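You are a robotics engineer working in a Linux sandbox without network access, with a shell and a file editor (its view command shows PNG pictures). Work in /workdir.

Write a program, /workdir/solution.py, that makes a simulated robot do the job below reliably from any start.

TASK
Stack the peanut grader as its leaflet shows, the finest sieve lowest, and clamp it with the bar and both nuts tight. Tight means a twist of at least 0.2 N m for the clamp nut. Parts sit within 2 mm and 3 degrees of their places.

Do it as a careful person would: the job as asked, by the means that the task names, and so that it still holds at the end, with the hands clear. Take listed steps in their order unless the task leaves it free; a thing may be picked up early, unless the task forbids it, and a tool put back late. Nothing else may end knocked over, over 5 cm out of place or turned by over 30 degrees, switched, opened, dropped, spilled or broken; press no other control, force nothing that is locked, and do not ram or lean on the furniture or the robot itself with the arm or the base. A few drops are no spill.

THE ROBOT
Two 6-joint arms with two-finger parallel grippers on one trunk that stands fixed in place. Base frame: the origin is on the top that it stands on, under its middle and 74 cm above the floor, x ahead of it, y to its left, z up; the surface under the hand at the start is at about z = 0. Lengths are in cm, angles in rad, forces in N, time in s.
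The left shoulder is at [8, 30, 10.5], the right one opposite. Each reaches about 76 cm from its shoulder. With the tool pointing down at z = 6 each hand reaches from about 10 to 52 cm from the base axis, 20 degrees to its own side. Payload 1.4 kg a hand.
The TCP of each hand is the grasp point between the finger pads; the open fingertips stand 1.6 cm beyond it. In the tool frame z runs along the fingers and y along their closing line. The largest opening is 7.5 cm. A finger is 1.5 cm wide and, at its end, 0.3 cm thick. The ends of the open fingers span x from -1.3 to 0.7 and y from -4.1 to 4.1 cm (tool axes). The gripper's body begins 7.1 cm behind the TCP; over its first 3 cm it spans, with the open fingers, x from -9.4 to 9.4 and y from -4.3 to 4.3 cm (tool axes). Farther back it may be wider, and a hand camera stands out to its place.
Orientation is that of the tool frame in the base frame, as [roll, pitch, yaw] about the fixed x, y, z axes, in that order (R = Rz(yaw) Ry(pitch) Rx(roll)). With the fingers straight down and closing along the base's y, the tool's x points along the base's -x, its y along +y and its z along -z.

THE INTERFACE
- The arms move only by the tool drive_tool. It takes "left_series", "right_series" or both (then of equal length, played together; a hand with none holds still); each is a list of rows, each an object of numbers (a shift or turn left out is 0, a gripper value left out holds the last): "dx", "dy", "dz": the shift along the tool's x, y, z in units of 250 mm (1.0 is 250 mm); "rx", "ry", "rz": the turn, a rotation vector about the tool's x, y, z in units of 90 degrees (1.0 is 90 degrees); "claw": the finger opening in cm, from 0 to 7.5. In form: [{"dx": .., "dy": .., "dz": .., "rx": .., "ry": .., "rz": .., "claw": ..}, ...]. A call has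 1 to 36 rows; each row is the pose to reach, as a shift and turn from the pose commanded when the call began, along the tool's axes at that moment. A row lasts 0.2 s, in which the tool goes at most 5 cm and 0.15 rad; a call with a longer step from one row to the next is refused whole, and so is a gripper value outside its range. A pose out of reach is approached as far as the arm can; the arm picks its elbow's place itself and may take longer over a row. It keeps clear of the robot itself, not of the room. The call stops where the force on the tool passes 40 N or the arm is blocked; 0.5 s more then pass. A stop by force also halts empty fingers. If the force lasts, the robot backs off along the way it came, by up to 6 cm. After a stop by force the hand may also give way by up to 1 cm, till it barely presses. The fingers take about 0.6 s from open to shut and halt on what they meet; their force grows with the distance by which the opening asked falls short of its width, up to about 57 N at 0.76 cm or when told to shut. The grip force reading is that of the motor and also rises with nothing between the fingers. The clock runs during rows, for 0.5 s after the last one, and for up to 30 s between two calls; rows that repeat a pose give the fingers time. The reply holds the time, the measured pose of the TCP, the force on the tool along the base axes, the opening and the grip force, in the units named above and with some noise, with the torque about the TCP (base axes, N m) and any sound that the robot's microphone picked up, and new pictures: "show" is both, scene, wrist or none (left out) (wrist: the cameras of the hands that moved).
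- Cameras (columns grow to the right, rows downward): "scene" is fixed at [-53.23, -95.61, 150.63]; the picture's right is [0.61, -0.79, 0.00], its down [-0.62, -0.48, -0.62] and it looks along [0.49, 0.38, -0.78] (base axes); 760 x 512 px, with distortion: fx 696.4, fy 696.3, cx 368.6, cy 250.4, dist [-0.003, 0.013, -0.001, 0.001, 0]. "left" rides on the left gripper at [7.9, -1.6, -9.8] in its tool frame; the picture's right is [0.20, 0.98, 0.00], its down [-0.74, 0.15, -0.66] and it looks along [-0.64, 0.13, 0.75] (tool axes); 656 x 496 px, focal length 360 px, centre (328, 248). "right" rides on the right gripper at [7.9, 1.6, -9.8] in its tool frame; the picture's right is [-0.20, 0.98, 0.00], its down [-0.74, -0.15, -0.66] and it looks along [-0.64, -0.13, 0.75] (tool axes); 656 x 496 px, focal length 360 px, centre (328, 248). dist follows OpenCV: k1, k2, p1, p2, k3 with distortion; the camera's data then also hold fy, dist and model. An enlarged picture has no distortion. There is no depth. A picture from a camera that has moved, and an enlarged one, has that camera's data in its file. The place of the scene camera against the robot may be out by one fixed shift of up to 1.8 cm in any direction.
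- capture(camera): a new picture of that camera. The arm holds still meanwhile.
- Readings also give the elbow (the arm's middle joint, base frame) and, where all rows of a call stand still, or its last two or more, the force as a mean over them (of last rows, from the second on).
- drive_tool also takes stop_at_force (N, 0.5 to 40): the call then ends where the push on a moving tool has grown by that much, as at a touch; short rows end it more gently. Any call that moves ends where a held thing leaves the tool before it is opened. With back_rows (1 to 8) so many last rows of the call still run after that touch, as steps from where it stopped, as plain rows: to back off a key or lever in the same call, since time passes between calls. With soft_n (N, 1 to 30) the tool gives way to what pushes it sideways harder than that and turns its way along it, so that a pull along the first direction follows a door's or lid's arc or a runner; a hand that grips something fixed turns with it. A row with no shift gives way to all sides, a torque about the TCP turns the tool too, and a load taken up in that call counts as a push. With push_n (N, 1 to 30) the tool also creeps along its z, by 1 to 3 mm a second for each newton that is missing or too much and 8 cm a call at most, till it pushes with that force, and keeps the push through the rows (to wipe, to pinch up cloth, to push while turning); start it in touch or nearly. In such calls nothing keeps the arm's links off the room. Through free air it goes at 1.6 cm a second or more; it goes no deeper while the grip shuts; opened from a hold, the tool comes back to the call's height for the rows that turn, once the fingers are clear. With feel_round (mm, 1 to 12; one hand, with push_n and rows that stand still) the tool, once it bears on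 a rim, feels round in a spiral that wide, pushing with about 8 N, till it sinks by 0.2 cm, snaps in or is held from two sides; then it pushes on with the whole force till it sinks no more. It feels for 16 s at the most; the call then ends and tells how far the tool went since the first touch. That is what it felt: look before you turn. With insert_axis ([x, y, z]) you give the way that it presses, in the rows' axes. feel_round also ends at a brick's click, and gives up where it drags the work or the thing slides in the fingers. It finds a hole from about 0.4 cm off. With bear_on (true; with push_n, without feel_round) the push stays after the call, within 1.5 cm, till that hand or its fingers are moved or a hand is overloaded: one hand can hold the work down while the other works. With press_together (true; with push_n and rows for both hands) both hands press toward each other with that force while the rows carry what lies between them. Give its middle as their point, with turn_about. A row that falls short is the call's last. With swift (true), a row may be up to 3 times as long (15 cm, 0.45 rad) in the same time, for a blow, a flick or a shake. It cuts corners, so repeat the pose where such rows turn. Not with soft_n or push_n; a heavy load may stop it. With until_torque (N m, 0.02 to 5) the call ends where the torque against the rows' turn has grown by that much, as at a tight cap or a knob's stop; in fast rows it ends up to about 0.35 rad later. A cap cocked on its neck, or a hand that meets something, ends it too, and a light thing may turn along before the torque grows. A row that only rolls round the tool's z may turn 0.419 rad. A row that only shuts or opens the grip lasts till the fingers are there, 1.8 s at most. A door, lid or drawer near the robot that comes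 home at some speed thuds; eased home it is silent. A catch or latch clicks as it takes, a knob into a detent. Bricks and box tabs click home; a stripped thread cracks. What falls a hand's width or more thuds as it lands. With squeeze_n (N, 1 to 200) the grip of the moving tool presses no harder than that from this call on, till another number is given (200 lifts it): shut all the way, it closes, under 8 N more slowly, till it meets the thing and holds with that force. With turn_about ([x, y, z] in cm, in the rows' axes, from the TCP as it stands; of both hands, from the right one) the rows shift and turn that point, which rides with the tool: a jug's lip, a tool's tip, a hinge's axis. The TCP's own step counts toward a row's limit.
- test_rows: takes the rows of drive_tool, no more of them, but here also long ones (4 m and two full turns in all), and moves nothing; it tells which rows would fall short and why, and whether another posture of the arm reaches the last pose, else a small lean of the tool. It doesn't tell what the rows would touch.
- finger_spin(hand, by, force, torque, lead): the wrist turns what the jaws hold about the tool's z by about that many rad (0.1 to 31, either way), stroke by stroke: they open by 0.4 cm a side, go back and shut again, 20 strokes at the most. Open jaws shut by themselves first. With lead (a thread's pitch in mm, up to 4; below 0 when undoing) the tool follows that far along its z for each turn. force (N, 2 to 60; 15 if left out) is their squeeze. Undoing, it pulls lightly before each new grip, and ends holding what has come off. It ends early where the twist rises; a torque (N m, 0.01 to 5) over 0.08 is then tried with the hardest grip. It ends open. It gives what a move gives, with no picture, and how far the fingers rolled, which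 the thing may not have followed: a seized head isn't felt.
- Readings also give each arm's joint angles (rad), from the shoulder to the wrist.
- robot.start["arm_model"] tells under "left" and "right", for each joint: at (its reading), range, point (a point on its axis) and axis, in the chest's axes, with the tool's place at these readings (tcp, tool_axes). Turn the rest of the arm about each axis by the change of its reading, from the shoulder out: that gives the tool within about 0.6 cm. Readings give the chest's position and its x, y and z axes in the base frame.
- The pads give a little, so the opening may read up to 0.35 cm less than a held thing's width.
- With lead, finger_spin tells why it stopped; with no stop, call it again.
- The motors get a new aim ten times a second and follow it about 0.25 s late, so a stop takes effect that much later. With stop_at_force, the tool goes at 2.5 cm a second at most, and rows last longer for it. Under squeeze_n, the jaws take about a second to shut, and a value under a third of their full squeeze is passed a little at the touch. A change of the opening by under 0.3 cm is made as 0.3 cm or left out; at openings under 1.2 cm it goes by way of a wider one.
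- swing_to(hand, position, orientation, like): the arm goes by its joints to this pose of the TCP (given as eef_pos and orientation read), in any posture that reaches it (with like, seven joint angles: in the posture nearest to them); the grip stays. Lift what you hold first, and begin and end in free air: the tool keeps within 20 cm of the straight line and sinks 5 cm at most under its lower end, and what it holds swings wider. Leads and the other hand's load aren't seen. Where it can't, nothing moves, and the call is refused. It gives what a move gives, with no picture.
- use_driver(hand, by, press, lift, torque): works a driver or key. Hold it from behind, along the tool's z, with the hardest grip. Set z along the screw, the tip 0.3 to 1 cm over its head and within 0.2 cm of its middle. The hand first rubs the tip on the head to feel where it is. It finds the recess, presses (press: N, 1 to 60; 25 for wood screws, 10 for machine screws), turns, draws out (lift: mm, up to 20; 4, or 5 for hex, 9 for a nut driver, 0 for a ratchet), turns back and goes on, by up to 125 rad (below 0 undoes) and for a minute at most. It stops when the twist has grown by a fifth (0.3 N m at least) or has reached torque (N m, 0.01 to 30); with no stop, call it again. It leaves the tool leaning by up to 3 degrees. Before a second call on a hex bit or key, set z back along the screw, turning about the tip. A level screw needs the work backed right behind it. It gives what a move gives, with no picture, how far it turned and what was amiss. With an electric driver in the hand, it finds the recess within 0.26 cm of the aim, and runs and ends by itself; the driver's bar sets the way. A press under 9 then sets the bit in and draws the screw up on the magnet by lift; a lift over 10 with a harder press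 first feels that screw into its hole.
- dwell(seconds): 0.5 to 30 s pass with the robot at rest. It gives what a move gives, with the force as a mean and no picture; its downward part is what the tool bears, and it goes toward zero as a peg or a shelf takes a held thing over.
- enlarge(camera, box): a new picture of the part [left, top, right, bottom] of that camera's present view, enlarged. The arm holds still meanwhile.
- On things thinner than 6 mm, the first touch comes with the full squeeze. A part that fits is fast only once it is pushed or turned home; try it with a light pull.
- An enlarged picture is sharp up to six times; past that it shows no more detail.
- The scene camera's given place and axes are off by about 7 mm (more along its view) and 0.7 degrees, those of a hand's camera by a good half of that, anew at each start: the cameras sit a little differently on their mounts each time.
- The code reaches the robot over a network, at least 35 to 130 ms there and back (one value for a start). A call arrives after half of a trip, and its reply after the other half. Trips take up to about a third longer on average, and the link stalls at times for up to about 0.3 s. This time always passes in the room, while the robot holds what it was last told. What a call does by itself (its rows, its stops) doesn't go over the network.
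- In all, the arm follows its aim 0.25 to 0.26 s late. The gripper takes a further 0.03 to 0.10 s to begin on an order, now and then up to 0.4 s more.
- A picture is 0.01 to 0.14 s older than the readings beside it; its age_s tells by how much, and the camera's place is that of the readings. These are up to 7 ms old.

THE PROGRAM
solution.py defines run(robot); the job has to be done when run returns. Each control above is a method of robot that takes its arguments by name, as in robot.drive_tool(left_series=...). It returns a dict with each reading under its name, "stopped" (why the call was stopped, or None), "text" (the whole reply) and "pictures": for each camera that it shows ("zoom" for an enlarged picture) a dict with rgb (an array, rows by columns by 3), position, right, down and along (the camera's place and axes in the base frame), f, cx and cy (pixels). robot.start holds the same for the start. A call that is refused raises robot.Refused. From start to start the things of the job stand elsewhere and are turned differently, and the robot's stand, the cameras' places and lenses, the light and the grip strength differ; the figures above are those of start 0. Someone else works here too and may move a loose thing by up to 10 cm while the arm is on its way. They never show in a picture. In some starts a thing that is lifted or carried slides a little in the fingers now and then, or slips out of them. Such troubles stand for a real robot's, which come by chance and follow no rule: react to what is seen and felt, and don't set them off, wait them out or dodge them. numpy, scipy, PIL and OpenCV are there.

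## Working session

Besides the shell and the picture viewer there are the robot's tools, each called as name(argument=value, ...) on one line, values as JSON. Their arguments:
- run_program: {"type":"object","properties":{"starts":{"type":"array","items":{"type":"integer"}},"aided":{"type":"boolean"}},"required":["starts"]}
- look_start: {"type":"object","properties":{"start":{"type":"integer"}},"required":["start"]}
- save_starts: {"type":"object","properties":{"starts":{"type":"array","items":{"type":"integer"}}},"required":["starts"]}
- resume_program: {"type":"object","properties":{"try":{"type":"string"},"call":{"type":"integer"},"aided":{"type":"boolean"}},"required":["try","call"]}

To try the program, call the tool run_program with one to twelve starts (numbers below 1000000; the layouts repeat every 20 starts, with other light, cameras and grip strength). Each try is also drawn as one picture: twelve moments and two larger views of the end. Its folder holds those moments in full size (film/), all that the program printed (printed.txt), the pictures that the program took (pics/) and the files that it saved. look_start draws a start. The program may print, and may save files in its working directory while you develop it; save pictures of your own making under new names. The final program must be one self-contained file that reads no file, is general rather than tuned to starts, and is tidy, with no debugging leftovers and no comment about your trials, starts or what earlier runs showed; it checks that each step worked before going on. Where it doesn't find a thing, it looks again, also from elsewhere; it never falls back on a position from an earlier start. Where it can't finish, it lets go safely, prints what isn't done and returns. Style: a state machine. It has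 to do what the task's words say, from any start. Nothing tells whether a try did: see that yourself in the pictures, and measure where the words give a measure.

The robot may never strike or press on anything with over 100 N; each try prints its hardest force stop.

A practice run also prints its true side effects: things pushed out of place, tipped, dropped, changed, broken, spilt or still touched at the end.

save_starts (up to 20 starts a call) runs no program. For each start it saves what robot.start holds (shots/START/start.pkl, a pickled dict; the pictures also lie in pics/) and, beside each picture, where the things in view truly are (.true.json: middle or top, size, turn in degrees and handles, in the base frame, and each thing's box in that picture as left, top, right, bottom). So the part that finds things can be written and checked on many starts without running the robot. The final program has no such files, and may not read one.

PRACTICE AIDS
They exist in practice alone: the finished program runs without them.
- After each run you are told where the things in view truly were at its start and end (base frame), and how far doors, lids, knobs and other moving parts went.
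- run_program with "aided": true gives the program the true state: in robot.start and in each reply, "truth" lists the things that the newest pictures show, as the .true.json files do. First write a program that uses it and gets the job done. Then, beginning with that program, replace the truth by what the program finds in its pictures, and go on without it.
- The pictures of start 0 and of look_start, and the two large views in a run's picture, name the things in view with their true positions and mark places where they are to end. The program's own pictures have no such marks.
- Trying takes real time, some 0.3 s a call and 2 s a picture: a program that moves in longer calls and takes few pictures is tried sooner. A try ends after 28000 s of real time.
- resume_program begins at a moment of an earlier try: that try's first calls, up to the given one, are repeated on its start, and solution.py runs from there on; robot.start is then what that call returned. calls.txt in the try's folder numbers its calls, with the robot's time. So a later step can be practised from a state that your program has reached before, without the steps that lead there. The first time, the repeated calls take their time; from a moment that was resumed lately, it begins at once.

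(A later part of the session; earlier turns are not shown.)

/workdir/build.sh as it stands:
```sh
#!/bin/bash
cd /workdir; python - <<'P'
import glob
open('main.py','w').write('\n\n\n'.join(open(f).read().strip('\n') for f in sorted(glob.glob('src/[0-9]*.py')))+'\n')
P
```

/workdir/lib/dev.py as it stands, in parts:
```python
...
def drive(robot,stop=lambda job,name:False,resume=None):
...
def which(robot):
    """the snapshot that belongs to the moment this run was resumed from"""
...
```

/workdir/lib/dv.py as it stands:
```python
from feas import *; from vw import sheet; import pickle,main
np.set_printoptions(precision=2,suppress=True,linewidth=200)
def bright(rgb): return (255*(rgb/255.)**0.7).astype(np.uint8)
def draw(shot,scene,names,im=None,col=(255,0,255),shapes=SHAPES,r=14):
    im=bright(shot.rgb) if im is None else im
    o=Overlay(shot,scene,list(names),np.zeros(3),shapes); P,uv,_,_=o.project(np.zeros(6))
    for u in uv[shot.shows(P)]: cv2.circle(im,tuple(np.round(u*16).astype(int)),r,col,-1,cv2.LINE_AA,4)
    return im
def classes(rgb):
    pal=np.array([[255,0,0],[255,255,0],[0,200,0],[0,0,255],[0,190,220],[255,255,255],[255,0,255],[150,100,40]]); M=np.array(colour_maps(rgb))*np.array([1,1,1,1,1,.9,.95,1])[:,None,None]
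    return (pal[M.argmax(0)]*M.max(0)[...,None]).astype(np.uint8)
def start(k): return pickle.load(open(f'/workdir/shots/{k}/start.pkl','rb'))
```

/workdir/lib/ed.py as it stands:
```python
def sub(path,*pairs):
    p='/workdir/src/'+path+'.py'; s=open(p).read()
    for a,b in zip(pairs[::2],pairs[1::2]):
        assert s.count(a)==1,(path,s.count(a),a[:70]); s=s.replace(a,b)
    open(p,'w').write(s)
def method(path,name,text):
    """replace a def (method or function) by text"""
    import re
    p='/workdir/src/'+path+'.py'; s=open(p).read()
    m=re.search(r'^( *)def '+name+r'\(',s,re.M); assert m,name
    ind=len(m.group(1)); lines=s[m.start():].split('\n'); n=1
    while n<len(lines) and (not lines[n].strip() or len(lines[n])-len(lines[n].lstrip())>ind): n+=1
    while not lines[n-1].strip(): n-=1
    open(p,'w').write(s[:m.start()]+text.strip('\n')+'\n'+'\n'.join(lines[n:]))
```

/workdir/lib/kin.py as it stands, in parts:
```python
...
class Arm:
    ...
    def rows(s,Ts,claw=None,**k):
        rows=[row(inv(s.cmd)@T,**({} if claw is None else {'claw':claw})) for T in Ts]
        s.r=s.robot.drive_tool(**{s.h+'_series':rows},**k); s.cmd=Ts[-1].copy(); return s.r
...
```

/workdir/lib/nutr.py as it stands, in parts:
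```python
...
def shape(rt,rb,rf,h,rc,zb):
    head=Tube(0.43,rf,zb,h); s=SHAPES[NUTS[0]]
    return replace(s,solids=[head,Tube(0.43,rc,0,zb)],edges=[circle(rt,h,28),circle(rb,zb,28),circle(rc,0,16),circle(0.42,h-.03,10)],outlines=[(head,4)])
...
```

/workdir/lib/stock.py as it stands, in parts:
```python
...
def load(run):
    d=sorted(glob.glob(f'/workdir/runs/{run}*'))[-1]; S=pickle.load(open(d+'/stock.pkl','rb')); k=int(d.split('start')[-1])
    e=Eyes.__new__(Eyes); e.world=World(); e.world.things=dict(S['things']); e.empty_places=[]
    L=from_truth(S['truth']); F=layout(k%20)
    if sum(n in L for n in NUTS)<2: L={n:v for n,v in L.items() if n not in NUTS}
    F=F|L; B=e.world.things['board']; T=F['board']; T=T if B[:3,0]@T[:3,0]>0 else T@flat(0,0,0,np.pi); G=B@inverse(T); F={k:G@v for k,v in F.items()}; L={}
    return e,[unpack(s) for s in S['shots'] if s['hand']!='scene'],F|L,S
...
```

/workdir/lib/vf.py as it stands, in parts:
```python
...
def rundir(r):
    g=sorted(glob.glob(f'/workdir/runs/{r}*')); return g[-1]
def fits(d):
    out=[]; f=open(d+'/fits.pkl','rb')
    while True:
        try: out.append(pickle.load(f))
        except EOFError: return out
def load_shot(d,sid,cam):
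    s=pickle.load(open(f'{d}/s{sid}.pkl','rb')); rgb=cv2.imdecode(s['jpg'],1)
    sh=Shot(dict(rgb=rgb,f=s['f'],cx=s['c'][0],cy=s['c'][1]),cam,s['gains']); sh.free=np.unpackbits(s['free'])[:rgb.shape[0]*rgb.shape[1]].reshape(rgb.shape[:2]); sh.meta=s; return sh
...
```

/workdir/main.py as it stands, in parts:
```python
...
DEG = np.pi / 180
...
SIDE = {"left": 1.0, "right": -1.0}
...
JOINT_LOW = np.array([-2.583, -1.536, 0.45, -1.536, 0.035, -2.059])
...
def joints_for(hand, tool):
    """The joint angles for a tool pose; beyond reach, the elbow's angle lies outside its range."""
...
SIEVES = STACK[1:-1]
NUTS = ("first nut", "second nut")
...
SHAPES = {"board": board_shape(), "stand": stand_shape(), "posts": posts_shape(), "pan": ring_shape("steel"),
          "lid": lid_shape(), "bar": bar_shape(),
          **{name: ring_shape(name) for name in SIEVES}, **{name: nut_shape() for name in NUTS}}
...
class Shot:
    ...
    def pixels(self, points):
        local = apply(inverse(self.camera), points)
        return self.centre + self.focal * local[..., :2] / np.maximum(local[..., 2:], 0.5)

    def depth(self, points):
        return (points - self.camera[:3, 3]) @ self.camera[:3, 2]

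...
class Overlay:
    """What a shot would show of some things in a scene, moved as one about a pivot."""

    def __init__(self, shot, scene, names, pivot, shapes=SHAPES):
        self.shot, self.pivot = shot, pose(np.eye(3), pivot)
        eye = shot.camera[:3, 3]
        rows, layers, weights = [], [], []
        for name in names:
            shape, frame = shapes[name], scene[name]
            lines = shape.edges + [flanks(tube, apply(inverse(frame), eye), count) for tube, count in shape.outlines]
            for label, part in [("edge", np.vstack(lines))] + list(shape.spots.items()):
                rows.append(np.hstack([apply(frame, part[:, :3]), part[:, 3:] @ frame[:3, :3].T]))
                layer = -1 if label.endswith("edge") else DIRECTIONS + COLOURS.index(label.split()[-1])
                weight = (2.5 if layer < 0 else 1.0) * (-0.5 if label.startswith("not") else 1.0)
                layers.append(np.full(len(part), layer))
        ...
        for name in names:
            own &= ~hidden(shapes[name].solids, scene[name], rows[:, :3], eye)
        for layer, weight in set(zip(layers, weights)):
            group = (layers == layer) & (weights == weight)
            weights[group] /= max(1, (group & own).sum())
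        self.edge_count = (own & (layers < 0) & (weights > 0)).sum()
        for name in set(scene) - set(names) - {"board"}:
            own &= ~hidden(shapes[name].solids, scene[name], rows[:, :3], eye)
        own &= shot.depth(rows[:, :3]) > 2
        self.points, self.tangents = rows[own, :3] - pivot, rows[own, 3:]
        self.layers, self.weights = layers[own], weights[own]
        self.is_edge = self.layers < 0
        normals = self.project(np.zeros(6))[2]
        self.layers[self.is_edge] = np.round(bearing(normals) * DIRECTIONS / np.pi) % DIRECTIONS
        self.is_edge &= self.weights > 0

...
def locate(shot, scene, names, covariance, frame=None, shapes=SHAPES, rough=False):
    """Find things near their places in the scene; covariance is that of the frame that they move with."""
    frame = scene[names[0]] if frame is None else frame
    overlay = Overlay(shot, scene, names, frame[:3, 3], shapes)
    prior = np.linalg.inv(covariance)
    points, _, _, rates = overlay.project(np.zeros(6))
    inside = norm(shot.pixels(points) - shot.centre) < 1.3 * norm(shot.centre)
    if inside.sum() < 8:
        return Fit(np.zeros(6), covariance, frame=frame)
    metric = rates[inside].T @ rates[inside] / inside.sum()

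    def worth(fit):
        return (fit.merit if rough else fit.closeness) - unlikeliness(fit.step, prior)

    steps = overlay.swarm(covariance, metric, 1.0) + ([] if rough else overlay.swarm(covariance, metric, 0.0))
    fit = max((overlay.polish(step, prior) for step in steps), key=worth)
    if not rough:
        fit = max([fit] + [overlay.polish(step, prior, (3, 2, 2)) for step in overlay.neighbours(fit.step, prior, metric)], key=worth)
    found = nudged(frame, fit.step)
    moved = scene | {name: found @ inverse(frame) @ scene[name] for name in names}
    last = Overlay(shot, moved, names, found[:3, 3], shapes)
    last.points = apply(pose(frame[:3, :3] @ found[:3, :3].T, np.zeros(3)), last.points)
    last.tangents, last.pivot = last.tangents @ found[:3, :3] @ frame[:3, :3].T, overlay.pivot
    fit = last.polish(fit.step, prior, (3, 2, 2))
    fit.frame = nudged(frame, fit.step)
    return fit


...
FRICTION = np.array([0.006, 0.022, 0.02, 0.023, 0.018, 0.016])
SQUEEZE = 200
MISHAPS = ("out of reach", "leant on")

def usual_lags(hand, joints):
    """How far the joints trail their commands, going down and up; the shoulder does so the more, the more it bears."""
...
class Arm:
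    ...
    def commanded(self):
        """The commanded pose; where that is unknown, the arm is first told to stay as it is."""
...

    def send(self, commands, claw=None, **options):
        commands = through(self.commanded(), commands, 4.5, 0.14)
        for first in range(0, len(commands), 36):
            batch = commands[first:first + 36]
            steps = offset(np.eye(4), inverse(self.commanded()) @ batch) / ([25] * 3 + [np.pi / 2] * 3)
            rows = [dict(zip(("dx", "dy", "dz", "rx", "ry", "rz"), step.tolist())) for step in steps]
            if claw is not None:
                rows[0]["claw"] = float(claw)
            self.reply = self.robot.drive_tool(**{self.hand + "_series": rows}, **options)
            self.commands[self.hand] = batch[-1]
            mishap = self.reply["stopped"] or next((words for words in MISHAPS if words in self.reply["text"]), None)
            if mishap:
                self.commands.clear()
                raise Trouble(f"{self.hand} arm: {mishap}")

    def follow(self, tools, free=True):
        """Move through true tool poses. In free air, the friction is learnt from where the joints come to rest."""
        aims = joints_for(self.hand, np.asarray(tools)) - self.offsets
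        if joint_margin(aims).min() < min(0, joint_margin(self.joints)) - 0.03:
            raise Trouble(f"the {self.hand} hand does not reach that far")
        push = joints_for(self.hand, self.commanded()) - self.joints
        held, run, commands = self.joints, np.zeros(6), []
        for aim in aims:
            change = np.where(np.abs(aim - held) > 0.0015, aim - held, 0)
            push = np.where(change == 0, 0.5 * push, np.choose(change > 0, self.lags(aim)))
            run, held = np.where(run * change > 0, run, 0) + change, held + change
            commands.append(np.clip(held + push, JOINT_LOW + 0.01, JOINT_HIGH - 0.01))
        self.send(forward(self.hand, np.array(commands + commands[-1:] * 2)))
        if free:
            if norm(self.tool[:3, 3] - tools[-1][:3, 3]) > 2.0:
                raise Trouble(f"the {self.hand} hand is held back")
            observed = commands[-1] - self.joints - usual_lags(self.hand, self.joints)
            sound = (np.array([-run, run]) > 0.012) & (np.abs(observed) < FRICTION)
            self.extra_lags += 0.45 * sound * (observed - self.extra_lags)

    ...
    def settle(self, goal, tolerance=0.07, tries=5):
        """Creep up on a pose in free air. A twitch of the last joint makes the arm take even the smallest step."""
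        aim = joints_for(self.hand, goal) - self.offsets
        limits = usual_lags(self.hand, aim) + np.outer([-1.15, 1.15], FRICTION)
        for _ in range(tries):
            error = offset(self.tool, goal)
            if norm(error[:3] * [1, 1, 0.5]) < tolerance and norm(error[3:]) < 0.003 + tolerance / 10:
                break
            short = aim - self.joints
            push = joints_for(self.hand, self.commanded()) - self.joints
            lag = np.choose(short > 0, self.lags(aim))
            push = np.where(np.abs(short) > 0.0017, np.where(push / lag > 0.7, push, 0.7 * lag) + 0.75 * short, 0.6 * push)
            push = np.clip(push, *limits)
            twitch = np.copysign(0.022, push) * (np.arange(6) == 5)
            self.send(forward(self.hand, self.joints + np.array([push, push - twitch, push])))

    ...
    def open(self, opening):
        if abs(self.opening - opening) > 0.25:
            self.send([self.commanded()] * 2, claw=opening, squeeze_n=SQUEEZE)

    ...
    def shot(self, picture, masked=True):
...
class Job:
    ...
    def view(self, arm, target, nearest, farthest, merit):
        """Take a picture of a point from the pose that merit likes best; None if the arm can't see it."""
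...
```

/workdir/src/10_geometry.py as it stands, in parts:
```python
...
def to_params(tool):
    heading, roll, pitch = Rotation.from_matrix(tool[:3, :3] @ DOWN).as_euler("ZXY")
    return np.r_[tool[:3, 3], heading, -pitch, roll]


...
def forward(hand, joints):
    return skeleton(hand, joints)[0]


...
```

```bash
cd /workdir; grep -n "def skeleton" -A26 src/10_geometry.py; cat > lib/fric2.py <<'EOF'
import sys,glob,pickle; sys.path.insert(0,'/workdir/lib')
from dev import *
R=[]
for f in glob.glob('/workdir/runs/03[78]_*/moves.pkl')+glob.glob('/workdir/runs/04*/moves.pkl'):
    for n,hand,q0,cmd,q,aim in pickle.load(open(f,'rb')):
        if aim is not None or len(cmd)<4: continue
        c=cmd[:-2]; d=c[-1]-c[max(0,len(c)-3)] if len(c)>2 else q-q0
        R.append((hand,q,cmd[-1]-q,d,q-q0))
q=np.array([r[1] for r in R]); e=np.array([r[2] for r in R]); d=np.array([r[3] for r in R]); mv=np.array([r[4] for r in R])
T=np.array([forward(r[0],r[1]) for r in R]); lean=to_params(T)[:,4]
reach=np.array([((T[i,:3,2]*[1,1,0])@[np.cos(q[i,0]),np.sin(q[i,0]),0]) for i in range(len(q))])
for j in (2,3,4):
    print('joint',j)
    for lo in np.arange(-.4,1,.15):
        s=(reach>=lo)&(reach<lo+.15); out=f'{lo:5.2f}'
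        for sg in (-1,1):
            k=s&(sg*d[:,j]>.012)&(sg*mv[:,j]>.03)
            out+=f'   n {k.sum():4d} '+(' '.join('%4.0f'%x for x in 1000*np.percentile(e[k,j],[10,50,90])) if k.sum()>3 else ' '*14)
        print(out)
EOF
python lib/fric2.py
```

```text
132:def skeleton(hand, joints):
133-    """The tool's pose, and the places of shoulder, elbow, the two wrist joints and the motor that juts out beside them."""
134-    q1, q2, q3, q4, q5, q6 = np.moveaxis(joints, -1, 0)
135-    side = SIDE[hand]
136-    swing = turn(2, -side * q1)
137-    shoulder = arm_base(hand) + 2 * swing[..., 0]
138-    elbow = shoulder + UPPER_ARM * (swing @ turn(1, q2))[..., 2]
139-    pitch = elbow + FOREARM * (swing @ turn(1, q2 + q3 - FOREARM_BEND))[..., 2]
140-    rot = swing @ turn(1, q2 + q3 + q4 - np.pi)
141-    wrist = pitch - WRIST * rot[..., 2]
142-    motor = wrist + 7.3 * rot[..., 0]
143-    rot = rot @ turn(0, side * (q5 - np.pi / 2)) @ turn(2, side * q6) @ DOWN
144-    tool = pose(rot, wrist + HAND * rot[..., 2] + HAND_OFFSET * rot[..., 0])
145-    return tool, np.stack([shoulder, elbow, pitch, wrist, motor], -2)
146-
147-
148-def forward(hand, joints):
149-    return skeleton(hand, joints)[0]
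150-
151-
152-def joints_for(hand, tool):
153-    """The joint angles for a tool pose; beyond reach, the elbow's angle lies outside its range."""
154-    rot, side = tool[..., :3, :3], SIDE[hand]
155-    wrist = tool[..., :3, 3] - HAND * rot[..., 2] - HAND_OFFSET * rot[..., 0] - arm_base(hand)
156-    swing = bearing(wrist)
157-    rest = turn(2, -swing) @ rot @ DOWN
158-    yaw = np.arcsin(np.clip(-rest[..., 1, 2], -1, 1))Traceback (most recent call last):
  File "/workdir/lib/fric2.py", line 10, in <module>
    T=np.array([forward(r[0],r[1]) for r in R]); lean=to_params(T)[:,4]
                                                      ~~~~~~~~~^^^
  File "/workdir/main.py", line 128, in to_params
    heading, roll, pitch = Rotation.from_matrix(tool[:3, :3] @ DOWN).as_euler("ZXY")
                                                ~~~~~~~~~~~~~^~~~~~
ValueError: matmul: Input operand 1 has a mismatch in its core dimension 0, with gufunc signature (n?,k),(k,m?)->(n?,m?) (size 3 is different from 4)
```

```bash
cd /workdir; sed -i 's/; lean=to_params(T)\[:,4\]//' lib/fric2.py; python lib/fric2.py
```

```text
joint 2
-0.40   n   53  -37  -25  -18   n   30    2   14   24
-0.25   n  116  -43  -26  -17   n   75    4   17   29
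-0.10   n   85  -34  -26  -18   n   69    8   15   24
 0.05   n   73  -30  -23  -16   n   81    9   16   23
 0.20   n  180  -31  -24  -16   n  142    8   17   25
 0.35   n  204  -33  -24  -14   n  198    9   16   22
 0.50   n  122  -33  -24  -12   n  154   10   17   22
 0.65   n   24  -28  -22  -17   n   46   11   17   21
 0.80   n    6  -34  -22  -16   n    5    8   16   26
 0.95   n    1                  n    2               
joint 3
-0.40   n   31  -36  -28  -21   n   36    4   22   29
-0.25   n   79  -51  -27  -18   n  101    3   20   32
-0.10   n   86  -38  -26  -18   n   92    4   20   28
 0.05   n   86  -30  -23  -17   n   63    6   21   26
 0.20   n  193  -35  -24  -15   n  167   10   20   28
 0.35   n  236  -34  -24  -15   n  157    6   20   28
 0.50   n  178  -36  -26  -17   n  124   11   20   28
 0.65   n   58  -35  -25  -15   n   18    8   14   22
 0.80   n    7  -39  -27  -17   n    5   12   20   30
 0.95   n    2                  n    1               
joint 4
-0.40   n   64  -33  -18  -12   n    5   14   18   20
-0.25   n   67  -36  -19   19   n   36   -3   18   30
-0.10   n   73  -25  -20  -14   n   46   -4   17   23
 0.05   n   59  -28  -19  -12   n   61   14   20   24
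 0.20   n  126  -25  -18  -13   n  125   14   20   25
 0.35   n  105  -28  -19  -14   n  167    6   19   25
 0.50   n   55  -24  -19  -15   n   90   13   19   28
 0.65   n   10  -21  -17  -14   n   10    5   19   28
 0.80   n    0                  n    1               
 0.95   n    0                  n    1               
```

```bash
cd /workdir; grep -n "JOINT_LOW\|JOINT_HIGH" src/10_geometry.py; grep -n "def joint_margin" -A6 src/10_geometry.py; python - <<'EOF'
import sys,glob,pickle; sys.path.insert(0,'/workdir/lib')
from dev import *
np.set_printoptions(precision=3)
for n,hand,q0,cmd,q,aim in pickle.load(open('/workdir/runs/038_start3/moves.pkl','rb')):
    if n in(345,347,350,352,355,360,376,388,390,396,555,560): print(n,hand,q,cmd[-1]-q,aim is not None and aim-q)
R=[]
for f in glob.glob('/workdir/runs/03[3-8]_*/moves.pkl'):
    for n,hand,q0,cmd,q,aim in pickle.load(open(f,'rb')):
        R.append((q[3],(cmd[-1]-q)[3],(q-q0)[3]))
R=np.array(R)
for lo in np.arange(-1.6,1.7,.2):
    k=(R[:,0]>=lo)&(R[:,0]<lo+.2)
    print(f'{lo:.1f}',[(int((k&(s*R[:,2]>.004)).sum()),(1000*np.percentile(R[k&(s*R[:,2]>.004),1],[10,50,90])).round().tolist()) if (k&(s*R[:,2]>.004)).sum()>3 else None for s in(-1,1)])
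EOF
```

```text
123:JOINT_LOW = np.array([-2.583, -1.536, 0.45, -1.536, 0.035, -2.059])
124:JOINT_HIGH = np.array([3.019, 2.059, 3.054, 1.536, 3.107, 2.059])
170:    return np.minimum(joints - JOINT_LOW, JOINT_HIGH - joints).min(-1)
178:    return np.minimum(40 * (joint_margin(joints) - 0.05), span(JOINT_LOW[2]) - span(joints[..., 2]) - 0.5)
169:def joint_margin(joints):
170-    return np.minimum(joints - JOINT_LOW, JOINT_HIGH - joints).min(-1)
171-
172-
173-def joint_room(joints):
174-    """About how many cm the tool can go before a joint meets its limit or the arm is stretched out."""
175-    def span(elbow):
345 left [1.168 0.555 0.901 0.882 2.481 0.64 ] [ 0.006  0.025 -0.026  0.021  0.015 -0.018] False
347 left [1.181 0.54  0.973 0.855 2.497 0.664] [ 0.007 -0.035  0.011 -0.019  0.017  0.018] False
350 left [1.178 0.533 1.01  0.834 2.493 0.658] [-0.001  0.022 -0.04   0.015  0.001  0.003] False
352 left [0.852 0.209 1.512 0.353 1.595 0.029] [-0.006  0.011 -0.034 -0.052 -0.02  -0.011] False
355 left [0.847 0.208 1.53  0.326 1.583 0.045] [-0.006 -0.037  0.016 -0.061 -0.013  0.013] False
360 left [0.85  0.206 1.53  0.322 1.591 0.044] [-0.003 -0.03   0.008 -0.052  0.008 -0.008] [-0.001 -0.003 -0.004 -0.031 -0.003 -0.001]
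376 left [0.851 0.193 1.555 0.303 1.594 0.051] [ 0.003 -0.036  0.009 -0.054  0.013  0.   ] False
388 left [0.847 0.192 1.54  0.298 1.593 0.048] [-0.001 -0.002 -0.024 -0.053  0.004  0.003] [ 0.002 -0.002 -0.001 -0.008  0.     0.001]
390 left [0.912 0.193 1.542 0.299 1.649 0.069] [ 0.01   0.009  0.001 -0.048  0.025  0.018] False
396 left [0.914 0.195 1.563 0.291 1.658 0.074] [ 0.001 -0.001  0.002 -0.053 -0.002 -0.003] [ 0.001 -0.     0.    -0.033 -0.001 -0.001]
555 left [0.847 0.255 1.414 0.462 1.583 0.045] [-0.004 -0.042 -0.029 -0.056 -0.008 -0.013] False
560 left [0.85  0.248 1.417 0.455 1.592 0.046] [-0.01  -0.006  0.002 -0.052  0.003  0.001] [-0.003 -0.001  0.001 -0.019 -0.     0.001]
-1.6 [None, None]
-1.4 [None, None]
-1.2 [None, None]
-1.0 [None, None]
-0.8 [None, None]
-0.6 [None, None]
-0.4 [None, None]
-0.2 [(10, [-62.0, -26.0, -19.0]), None]
-0.0 [(151, [-46.0, -26.0, -14.0]), (45, [-9.0, 1.0, 27.0])]
0.2 [(360, [-45.0, -27.0, -18.0]), (145, [-11.0, 11.0, 26.0])]
0.4 [(348, [-44.0, -27.0, -16.0]), (188, [-25.0, 14.0, 27.0])]
0.6 [(473, [-46.0, -28.0, -4.0]), (282, [-12.0, 14.0, 34.0])]
0.8 [(559, [-77.0, -29.0, -11.0]), (326, [-34.0, 9.0, 26.0])]
1.0 [(803, [-38.0, -24.0, -5.0]), (534, [-21.0, 10.0, 27.0])]
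1.2 [(734, [-30.0, -21.0, 25.0]), (982, [-23.0, 18.0, 27.0])]
1.4 [(15, [-31.0, 2.0, 58.0]), (106, [-4.0, 18.0, 27.0])]
1.6 [None, None]
```

```bash
cd /workdir; python - <<'EOF'
import sys,glob,pickle,collections; sys.path.insert(0,'/workdir/lib')
from dev import *
G=collections.defaultdict(list)
for f in sorted(glob.glob('/workdir/runs/03[3-8]_*/moves.pkl')):
    for n,hand,q0,cmd,q,aim in pickle.load(open(f,'rb')):
        T=forward(hand,q); r=(T[:3,2]*[1,1,0])@[np.cos(q[0]*-SIDE[hand]),np.sin(q[0]*-SIDE[hand]),0]
        if len(cmd)>1: G[f[14:-10],hand[0],int(np.clip(r,0,.99)/.4)].append(((cmd[-1]-q)[3],(q-q0)[3]))
for k in sorted(G):
    if k[2]==2:
        out=f'{k[0]} {k[1]}'
        for b in (0,1,2):
            R=np.array(G[k[0],k[1],b]+[(0,0)])
            for s in (-1,1):
                v=R[(s*R[:,1]>.004),0]; out+=f' {len(v):3d}:{1000*np.median(v):4.0f}' if len(v)>2 else ' '*9
            out+=' |'
        print(out)
EOF
```

```text
033_start0 l   3: -97  12:  17 |  55: -39  28:  -2 |   3: -23          |
033_start3 l   9: -21  20:  17 |  29: -27  16:  13 |  10: -57   3:  -6 |
033_start7 r  49: -25  47:   8 |  46: -27  33:  17 |                   |
037_start0 l           13:  14 |  83: -31  47:  -1 |   7: -27          |
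037_start8 r  33: -30  22:   4 |  28: -24  25:  11 |   7: -30   3:  18 |
038_start0 l            6:  14 |  35: -43  15:   7 |   4: -18          |
038_start10 l  50: -19  51:  20 |  69: -24  57:  20 |   7: -25   4:  35 |
038_start15 l  12: -21  19:  21 | 122: -34  46:   3 |   6: -46          |
038_start3 l   3: -14   9:   3 |  47: -34  31:   0 |  21: -26  22:  35 |
038_start8 r  12: -20  25:   9 |  24: -25  17:  14 |            3:  28 |
```

```bash
cd /workdir; cat > lib/fric3.py <<'EOF'
import sys,glob,pickle,re; sys.path.insert(0,'/workdir/lib')
from dev import *
import collections
D=collections.defaultdict(list)
for f in sorted(glob.glob('/workdir/runs/03[3-9]_*/moves.pkl')+glob.glob('/workdir/runs/04*/moves.pkl')):
    st=re.findall(r'^(\w+) ([\w ]+) \[(\d+)\]',open(f.replace('moves.pkl','log.txt')).read(),re.M); ns=np.array([int(s[2]) for s in st])
    for n,hand,q0,cmd,q,aim in pickle.load(open(f,'rb')):
        s=st[np.searchsorted(ns,n)-1]
        if s[0]!='carry' or len(cmd)<4: continue
        c=cmd[:-2]; d=c[-1]-c[max(0,len(c)-3)]
        T=forward(hand,q); w=T[:3,3]+2*T[:3,2]
        J=((forward(hand,q+1e-4*np.eye(6))@[0,0,2,1])[:,2]-w[2])/1e-4
        lag=np.where(d>0,usual_lags(hand,q)[1],usual_lags(hand,q)[0])
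        for j in range(1,5):
            if abs(d[j])>.012 and (q-q0)[j]*np.sign(d[j])>.02: D[s[1] if s[1] in('bar','lid','pan') else 'nut' if 'nut' in s[1] else 'sieve',j].append((J[j],(cmd[-1]-q-lag)[j],np.sign(d[j])))
for k in sorted(D):
    R=np.array(D[k]); a=R[:,0]@R[:,1]/(R[:,0]@R[:,0])
    print(k,len(R),f'J {np.percentile(R[:,0],[10,90])} slope {1000*a:.2f} mrad/cm  rms {1000*np.sqrt((R[:,1]**2).mean()):.1f} -> {1000*(R[:,1]-a*R[:,0]).std():.1f}',[f'{1000*(R[s,0]@R[s,1])/(R[s,0]@R[s,0]+1e-9):.2f}' for s in (R[:,2]<0,R[:,2]>0)])
EOF
python lib/fric3.py
```

```text
('bar', 1) 68 J [-58.98 -33.76] slope 0.12 mrad/cm  rms 7.9 -> 5.8 ['0.16', '0.11']
('bar', 2) 72 J [-42.8  -30.22] slope 0.03 mrad/cm  rms 18.3 -> 18.2 ['0.08', '-0.13']
('bar', 3) 65 J [-18.25  -5.79] slope 1.29 mrad/cm  rms 21.2 -> 13.7 ['1.47', '1.09']
('bar', 4) 57 J [-9.39  4.3 ] slope 1.31 mrad/cm  rms 9.1 -> 5.6 ['1.28', '1.43']
('lid', 1) 39 J [-43.48 -26.28] slope -0.01 mrad/cm  rms 5.1 -> 5.1 ['-0.20', '-0.00']
('lid', 2) 42 J [-35.7  -27.91] slope 0.20 mrad/cm  rms 10.4 -> 8.4 ['0.20', '0.00']
('lid', 3) 28 J [-10.14  -4.37] slope 0.63 mrad/cm  rms 8.4 -> 7.2 ['0.17', '0.72']
('lid', 4) 33 J [-0.97  3.62] slope 0.76 mrad/cm  rms 3.8 -> 3.4 ['0.77', '0.71']
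('nut', 1) 8 J [-44.66 -30.45] slope 0.01 mrad/cm  rms 5.7 -> 5.7 ['0.16', '-0.03']
('nut', 2) 12 J [-32.41 -28.83] slope 0.14 mrad/cm  rms 12.3 -> 11.5 ['0.14', '0.00']
('nut', 3) 14 J [-10.4   -6.76] slope -0.10 mrad/cm  rms 10.6 -> 10.6 ['0.00', '-0.10']
('nut', 4) 11 J [-7.57  4.37] slope 0.28 mrad/cm  rms 3.2 -> 2.7 ['0.28', '0.29']
('pan', 1) 51 J [-55.36 -21.09] slope -0.06 mrad/cm  rms 12.4 -> 12.1 ['-0.45', '0.08']
('pan', 2) 49 J [-37.82 -22.51] slope 0.13 mrad/cm  rms 10.5 -> 9.6 ['0.20', '-0.04']
('pan', 3) 41 J [-13.9    2.15] slope 1.07 mrad/cm  rms 14.8 -> 8.9 ['1.22', '0.57']
('pan', 4) 34 J [-3.09  6.03] slope 4.07 mrad/cm  rms 77.2 -> 68.8 ['8.12', '1.51']
('sieve', 1) 153 J [-45.28 -22.78] slope 0.03 mrad/cm  rms 4.3 -> 4.2 ['0.06', '0.03']
('sieve', 2) 160 J [-38.69 -27.15] slope 0.11 mrad/cm  rms 7.1 -> 5.9 ['0.12', '0.11']
('sieve', 3) 122 J [-13.48  -1.87] slope 0.39 mrad/cm  rms 7.2 -> 6.2 ['0.35', '0.42']
('sieve', 4) 113 J [-4.35  4.28] slope 0.34 mrad/cm  rms 4.2 -> 3.8 ['0.29', '0.54']
```

```bash
cd /workdir; PYTHONPATH=lib python - <<'EOF'
from ed import *
sub('60_arm','''SQUEEZE = 200
''','''GIVE = np.array([0.3, 0.3, 0.3, 3.1, 3.1, 3.1]) * 1e-3
MASSES = {"bar": 0.39, "pan": 0.24, "lid": 0.2, **dict.fromkeys(SIEVES, 0.12), **dict.fromkeys(NUTS, 0.03)}
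SQUEEZE = 200
''','''    def send(self, commands, claw=None''','''    def sag(self, joints):
        """How far commands must lead the joints to bear the load's weight."""
        if self.load is None:
            return np.zeros(6)
        heights = (forward(self.hand, joints + 1e-4 * np.eye(7, 6)) @ self.load.frame)[:, 2, 3]
        return MASSES[self.load.name] * GIVE * (heights[:6] - heights[6]) / 1e-4

    def send(self, commands, claw=None''',
'''        push = joints_for(self.hand, self.commanded()) - self.joints
        held,''','''        push = joints_for(self.hand, self.commanded()) - self.joints - self.sag(self.joints)
        held,''',
'np.clip(held + push, JOINT_LOW','np.clip(held + push + self.sag(aim), JOINT_LOW',
'observed = commands[-1] - self.joints - usual_lags(self.hand, self.joints)','observed = commands[-1] - self.joints - self.sag(self.joints) - usual_lags(self.hand, self.joints)',
'''        limits = usual_lags(self.hand, aim) + np.outer([-1.15, 1.15], FRICTION)
''','''        limits, sag = usual_lags(self.hand, aim) + np.outer([-1.15, 1.15], FRICTION), self.sag(aim)
''','''            push = joints_for(self.hand, self.commanded()) - self.joints
            lag =''','''            push = joints_for(self.hand, self.commanded()) - self.joints - sag
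            lag =''','self.joints + np.array([push, push - twitch, push])','self.joints + sag + np.array([push, push - twitch, push])')
EOF
./build.sh; python lib/vf.py 038_start3 639 645 648 655 661 662
```

```text
(no output)
```

View /workdir/view/a.png

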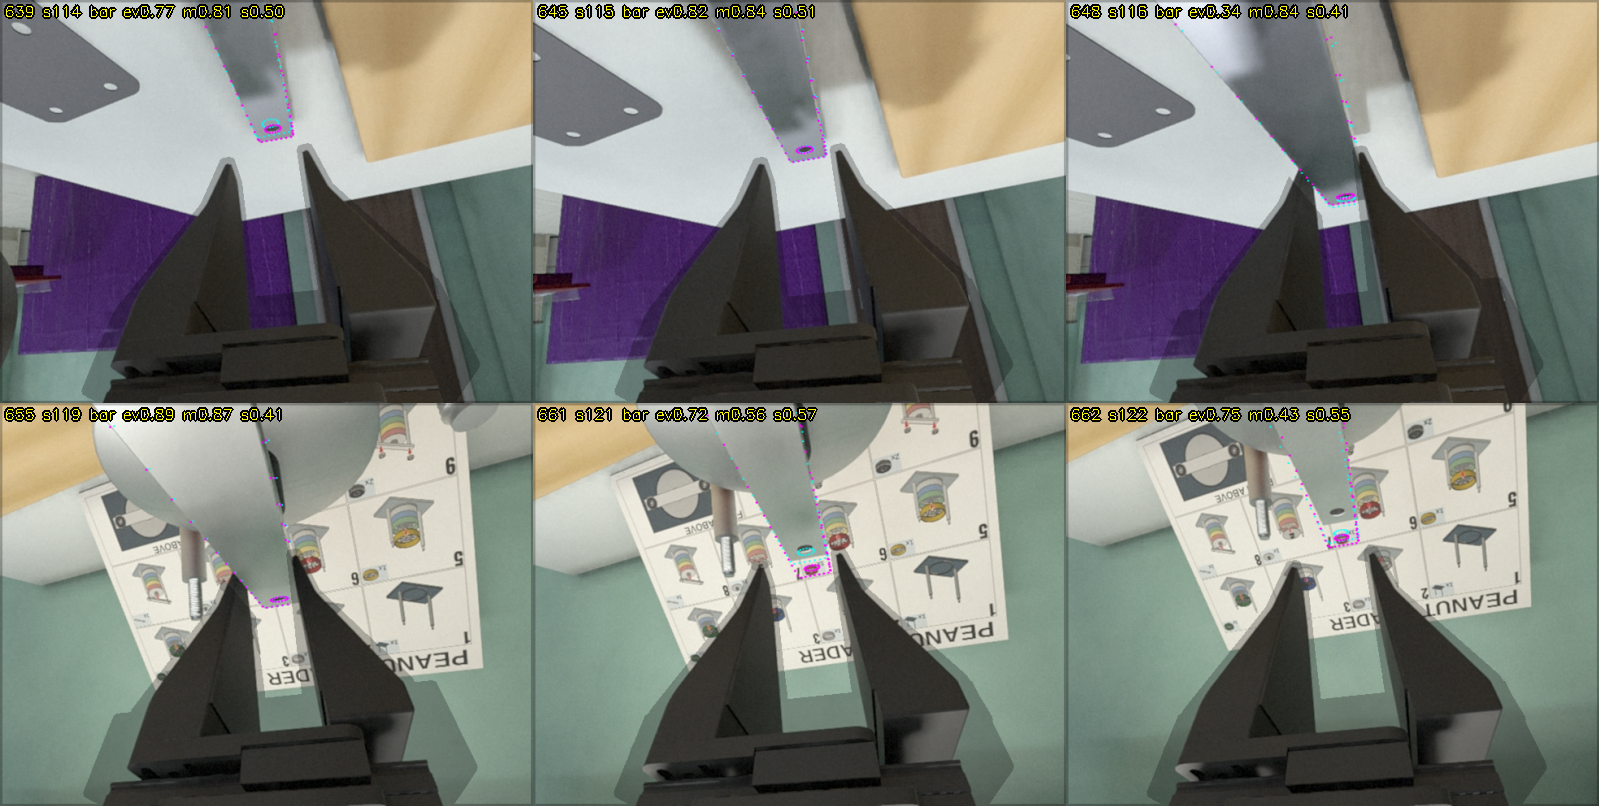

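```bash
cd /workdir; PYTHONPATH=lib python - <<'EOF'
from ed import *
sub('50_vision','''    """What a shot would show of some things in a scene, moved as one about a pivot."""

    def __init__(self, shot, scene, names, pivot, shapes=SHAPES):''','''    """What a shot would show of some things in a scene, moved as one about a pivot.

    A cropped one leaves out what lies beyond the picture, so that nothing is gained by moving into view.
    """

    def __init__(self, shot, scene, names, pivot, shapes=SHAPES, cropped=False):''',
'''        own &= shot.depth(rows[:, :3]) > 2
''','''        own &= shot.depth(rows[:, :3]) > 2
        if cropped:
            own &= (np.abs(shot.pixels(rows[:, :3]) - shot.centre) < np.divide(shot.free.shape[::-1], 2) + 15).all(1)
''','''    overlay = Overlay(shot, scene, names, frame[:3, 3], shapes)
''','''    overlay = Overlay(shot, scene, names, frame[:3, 3], shapes, cropped=names == ["bar"] and not rough)
''')
EOF
./build.sh; cat > lib/refit.py <<'EOF'
"""refit.py RUN ids...: the logged fits with the present code"""
import sys; sys.path.insert(0,'/workdir/lib')
from vf import *
d=rundir(sys.argv[1]); F=fits(d)
for i in map(int,sys.argv[2:]):
    sid,cam,scene,names,cov,frame,shapes,fit=F[i]; sh=load_shot(d,sid,cam)
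    for _ in range(2):
        f=locate(sh,scene,names,cov,frame,shapes or SHAPES)
        print(i,names[0],f'was m {fit.matched:.2f} {fit.step[:3]}  now ev {f.evidence:.2f} cl {f.closeness:.2f} m {f.matched:.2f} seen {f.seen:.2f}',f.step[:3],f.step[3:]/DEG)
EOF
python lib/refit.py 038_start3 639 645 648 661 662; export OMP_NUM_THREADS=1 OPENBLAS_NUM_THREADS=1; python lib/barc.py | tail -1;  SLIP=3 python lib/barc.py -s
```

```text
639 bar was m 0.81 [-0.08 -0.57  0.12]  now ev 0.77 cl 1.24 m 0.81 seen 0.50 [-0.08 -0.57  0.12] [ 0.06 -0.24  0.2 ]
639 bar was m 0.81 [-0.08 -0.57  0.12]  now ev 0.76 cl 1.23 m 0.82 seen 0.50 [-0.02 -0.44  0.23] [ 0.45  0.13 -0.02]
645 bar was m 0.84 [-0.06 -0.07 -0.02]  now ev 0.81 cl 1.30 m 0.82 seen 0.52 [0.04 0.12 0.11] [ 0.41  0.31 -0.5 ]
645 bar was m 0.84 [-0.06 -0.07 -0.02]  now ev 0.82 cl 1.32 m 0.84 seen 0.51 [-0.06 -0.07 -0.02] [-0.03 -0.25 -0.13]
648 bar was m 0.84 [-0.02  0.06 -0.14]  now ev 0.34 cl 0.95 m 0.84 seen 0.41 [-0.02  0.06 -0.14] [0.24 0.14 0.36]
648 bar was m 0.84 [-0.02  0.06 -0.14]  now ev 0.34 cl 0.95 m 0.84 seen 0.41 [-0.02  0.06 -0.14] [0.24 0.14 0.36]
661 bar was m 0.56 [ 2.6  -0.46  0.03]  now ev 0.72 cl 1.13 m 0.82 seen 0.50 [-0.05 -0.03 -0.12] [-0.3   0.68 -0.  ]
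661 bar was m 0.56 [ 2.6  -0.46  0.03]  now ev 0.72 cl 1.13 m 0.81 seen 0.50 [-0.06 -0.03 -0.12] [-0.28  0.68 -0.  ]
662 bar was m 0.43 [0.67 0.01 0.04]  now ev 0.75 cl 0.84 m 0.42 seen 0.55 [0.63 0.02 0.07] [-0.33 -0.41 -1.51]
662 bar was m 0.43 [0.67 0.01 0.04]  now ev 0.73 cl 0.81 m 0.42 seen 0.53 [0.66 0.12 0.08] [-0.45 -0.36 -2.31]
all 505 ok 504 median [0.08 0.06 0.06] 90% [0.3  0.19 0.49] bad tilt 53
0 033_start0 s114 lean 75 ok 3/3 n 2.3 eye -4.7 e [nan nan nan] max [nan nan nan] tilt 2.5 m 0.71 ev/s 1.20 sh/s 0.89
1 033_start0 s132 lean 74 ok 9/9 n 1.2 eye -4.9 e [-0.14  0.05  0.02] max [0.21 0.15 0.12] tilt 2.3 m 0.83 ev/s 1.18 sh/s 0.98
2 033_start3 s268 lean 69 ok 2/2 n 2.5 eye -2.6 e [nan nan nan] max [nan nan nan] tilt 1.9 m 0.73 ev/s 1.03 sh/s 0.79
3 033_start3 s326 lean 69 ok 1/1 n 3.0 eye -2.9 e [nan nan nan] max [nan nan nan] tilt 1.1 m 0.77 ev/s 1.19 sh/s 0.93
4 037_start0 s129 lean 76 ok 9/9 n 1.6 eye -5.4 e [-0.06  0.03  0.1 ] max [0.1  0.11 0.13] tilt 2.2 m 0.84 ev/s 1.32 sh/s 1.00
5 037_start0 s161 lean 77 ok 9/9 n 1.3 eye -4.5 e [-0.01  0.1   0.09] max [0.08 0.15 0.12] tilt 1.9 m 0.78 ev/s 1.02 sh/s 0.77
6 037_start2 s118 lean 56 ok 9/9 n 2.2 eye -0.0 e [ 0.24 -0.01  0.07] max [0.29 0.38 0.63] tilt 5.3 m 0.80 ev/s 1.13 sh/s 0.89
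7 037_start2 s135 lean 66 ok 3/3 n 5.7 eye -1.5 e [nan nan nan] max [nan nan nan] tilt 2.2 m 0.61 ev/s 1.23 sh/s 0.84
8 037_start8 s111 lean 65 ok 9/9 n 2.9 eye -2.7 e [ 0.18 -0.02  0.09] max [0.43 0.07 0.14] tilt 2.2 m 0.78 ev/s 1.42 sh/s 1.01
9 038_start0 s123 lean 75 ok 9/9 n 1.7 eye -3.8 e [0.09 0.03 0.13] max [0.17 0.06 0.17] tilt 2.0 m 0.69 ev/s 0.89 sh/s 0.68
10 038_start15 s118 lean 55 ok 9/9 n 2.6 eye -1.5 e [0.19 0.02 0.02] max [0.26 0.11 0.07] tilt 1.7 m 0.72 ev/s 0.94 sh/s 0.71
11 038_start2 s130 lean 66 ok 9/9 n 2.2 eye -1.0 e [ 0.21 -0.01 -0.03] max [0.35 0.09 0.08] tilt 2.0 m 0.81 ev/s 1.07 sh/s 0.81
12 038_start3 s135 lean 65 ok 9/9 n 2.2 eye -1.5 e [-0.07  0.    0.16] max [0.49 0.07 0.18] tilt 2.3 m 0.69 ev/s 0.85 sh/s 0.72
13 038_start8 s117 lean 55 ok 9/9 n 3.0 eye -0.6 e [0.24 0.01 0.  ] max [0.33 0.1  0.38] tilt 2.2 m 0.69 ev/s 0.94 sh/s 0.78
all 99 ok 99 median [0.15 0.05 0.08] 90% [0.28 0.11 0.16] bad tilt 1
```

```bash
cd /workdir; cp -r src src_bak_039; cat > solution.py <<'EOF'
import sys; sys.path.insert(0,'/workdir/lib')
from dev import *
def run(robot):
    drive(robot,lambda job,name: job.troubles>6 or time.time()-T0>3600 or sum(job.setbacks.values())>12,which(robot))
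EOF
rm -rf runs/03[2345]_*/pics runs/03[2345]_*/film; df -h /workdir | tail -1
```

```text
/dev/vda        252G  7.9G   74G  10% /
```

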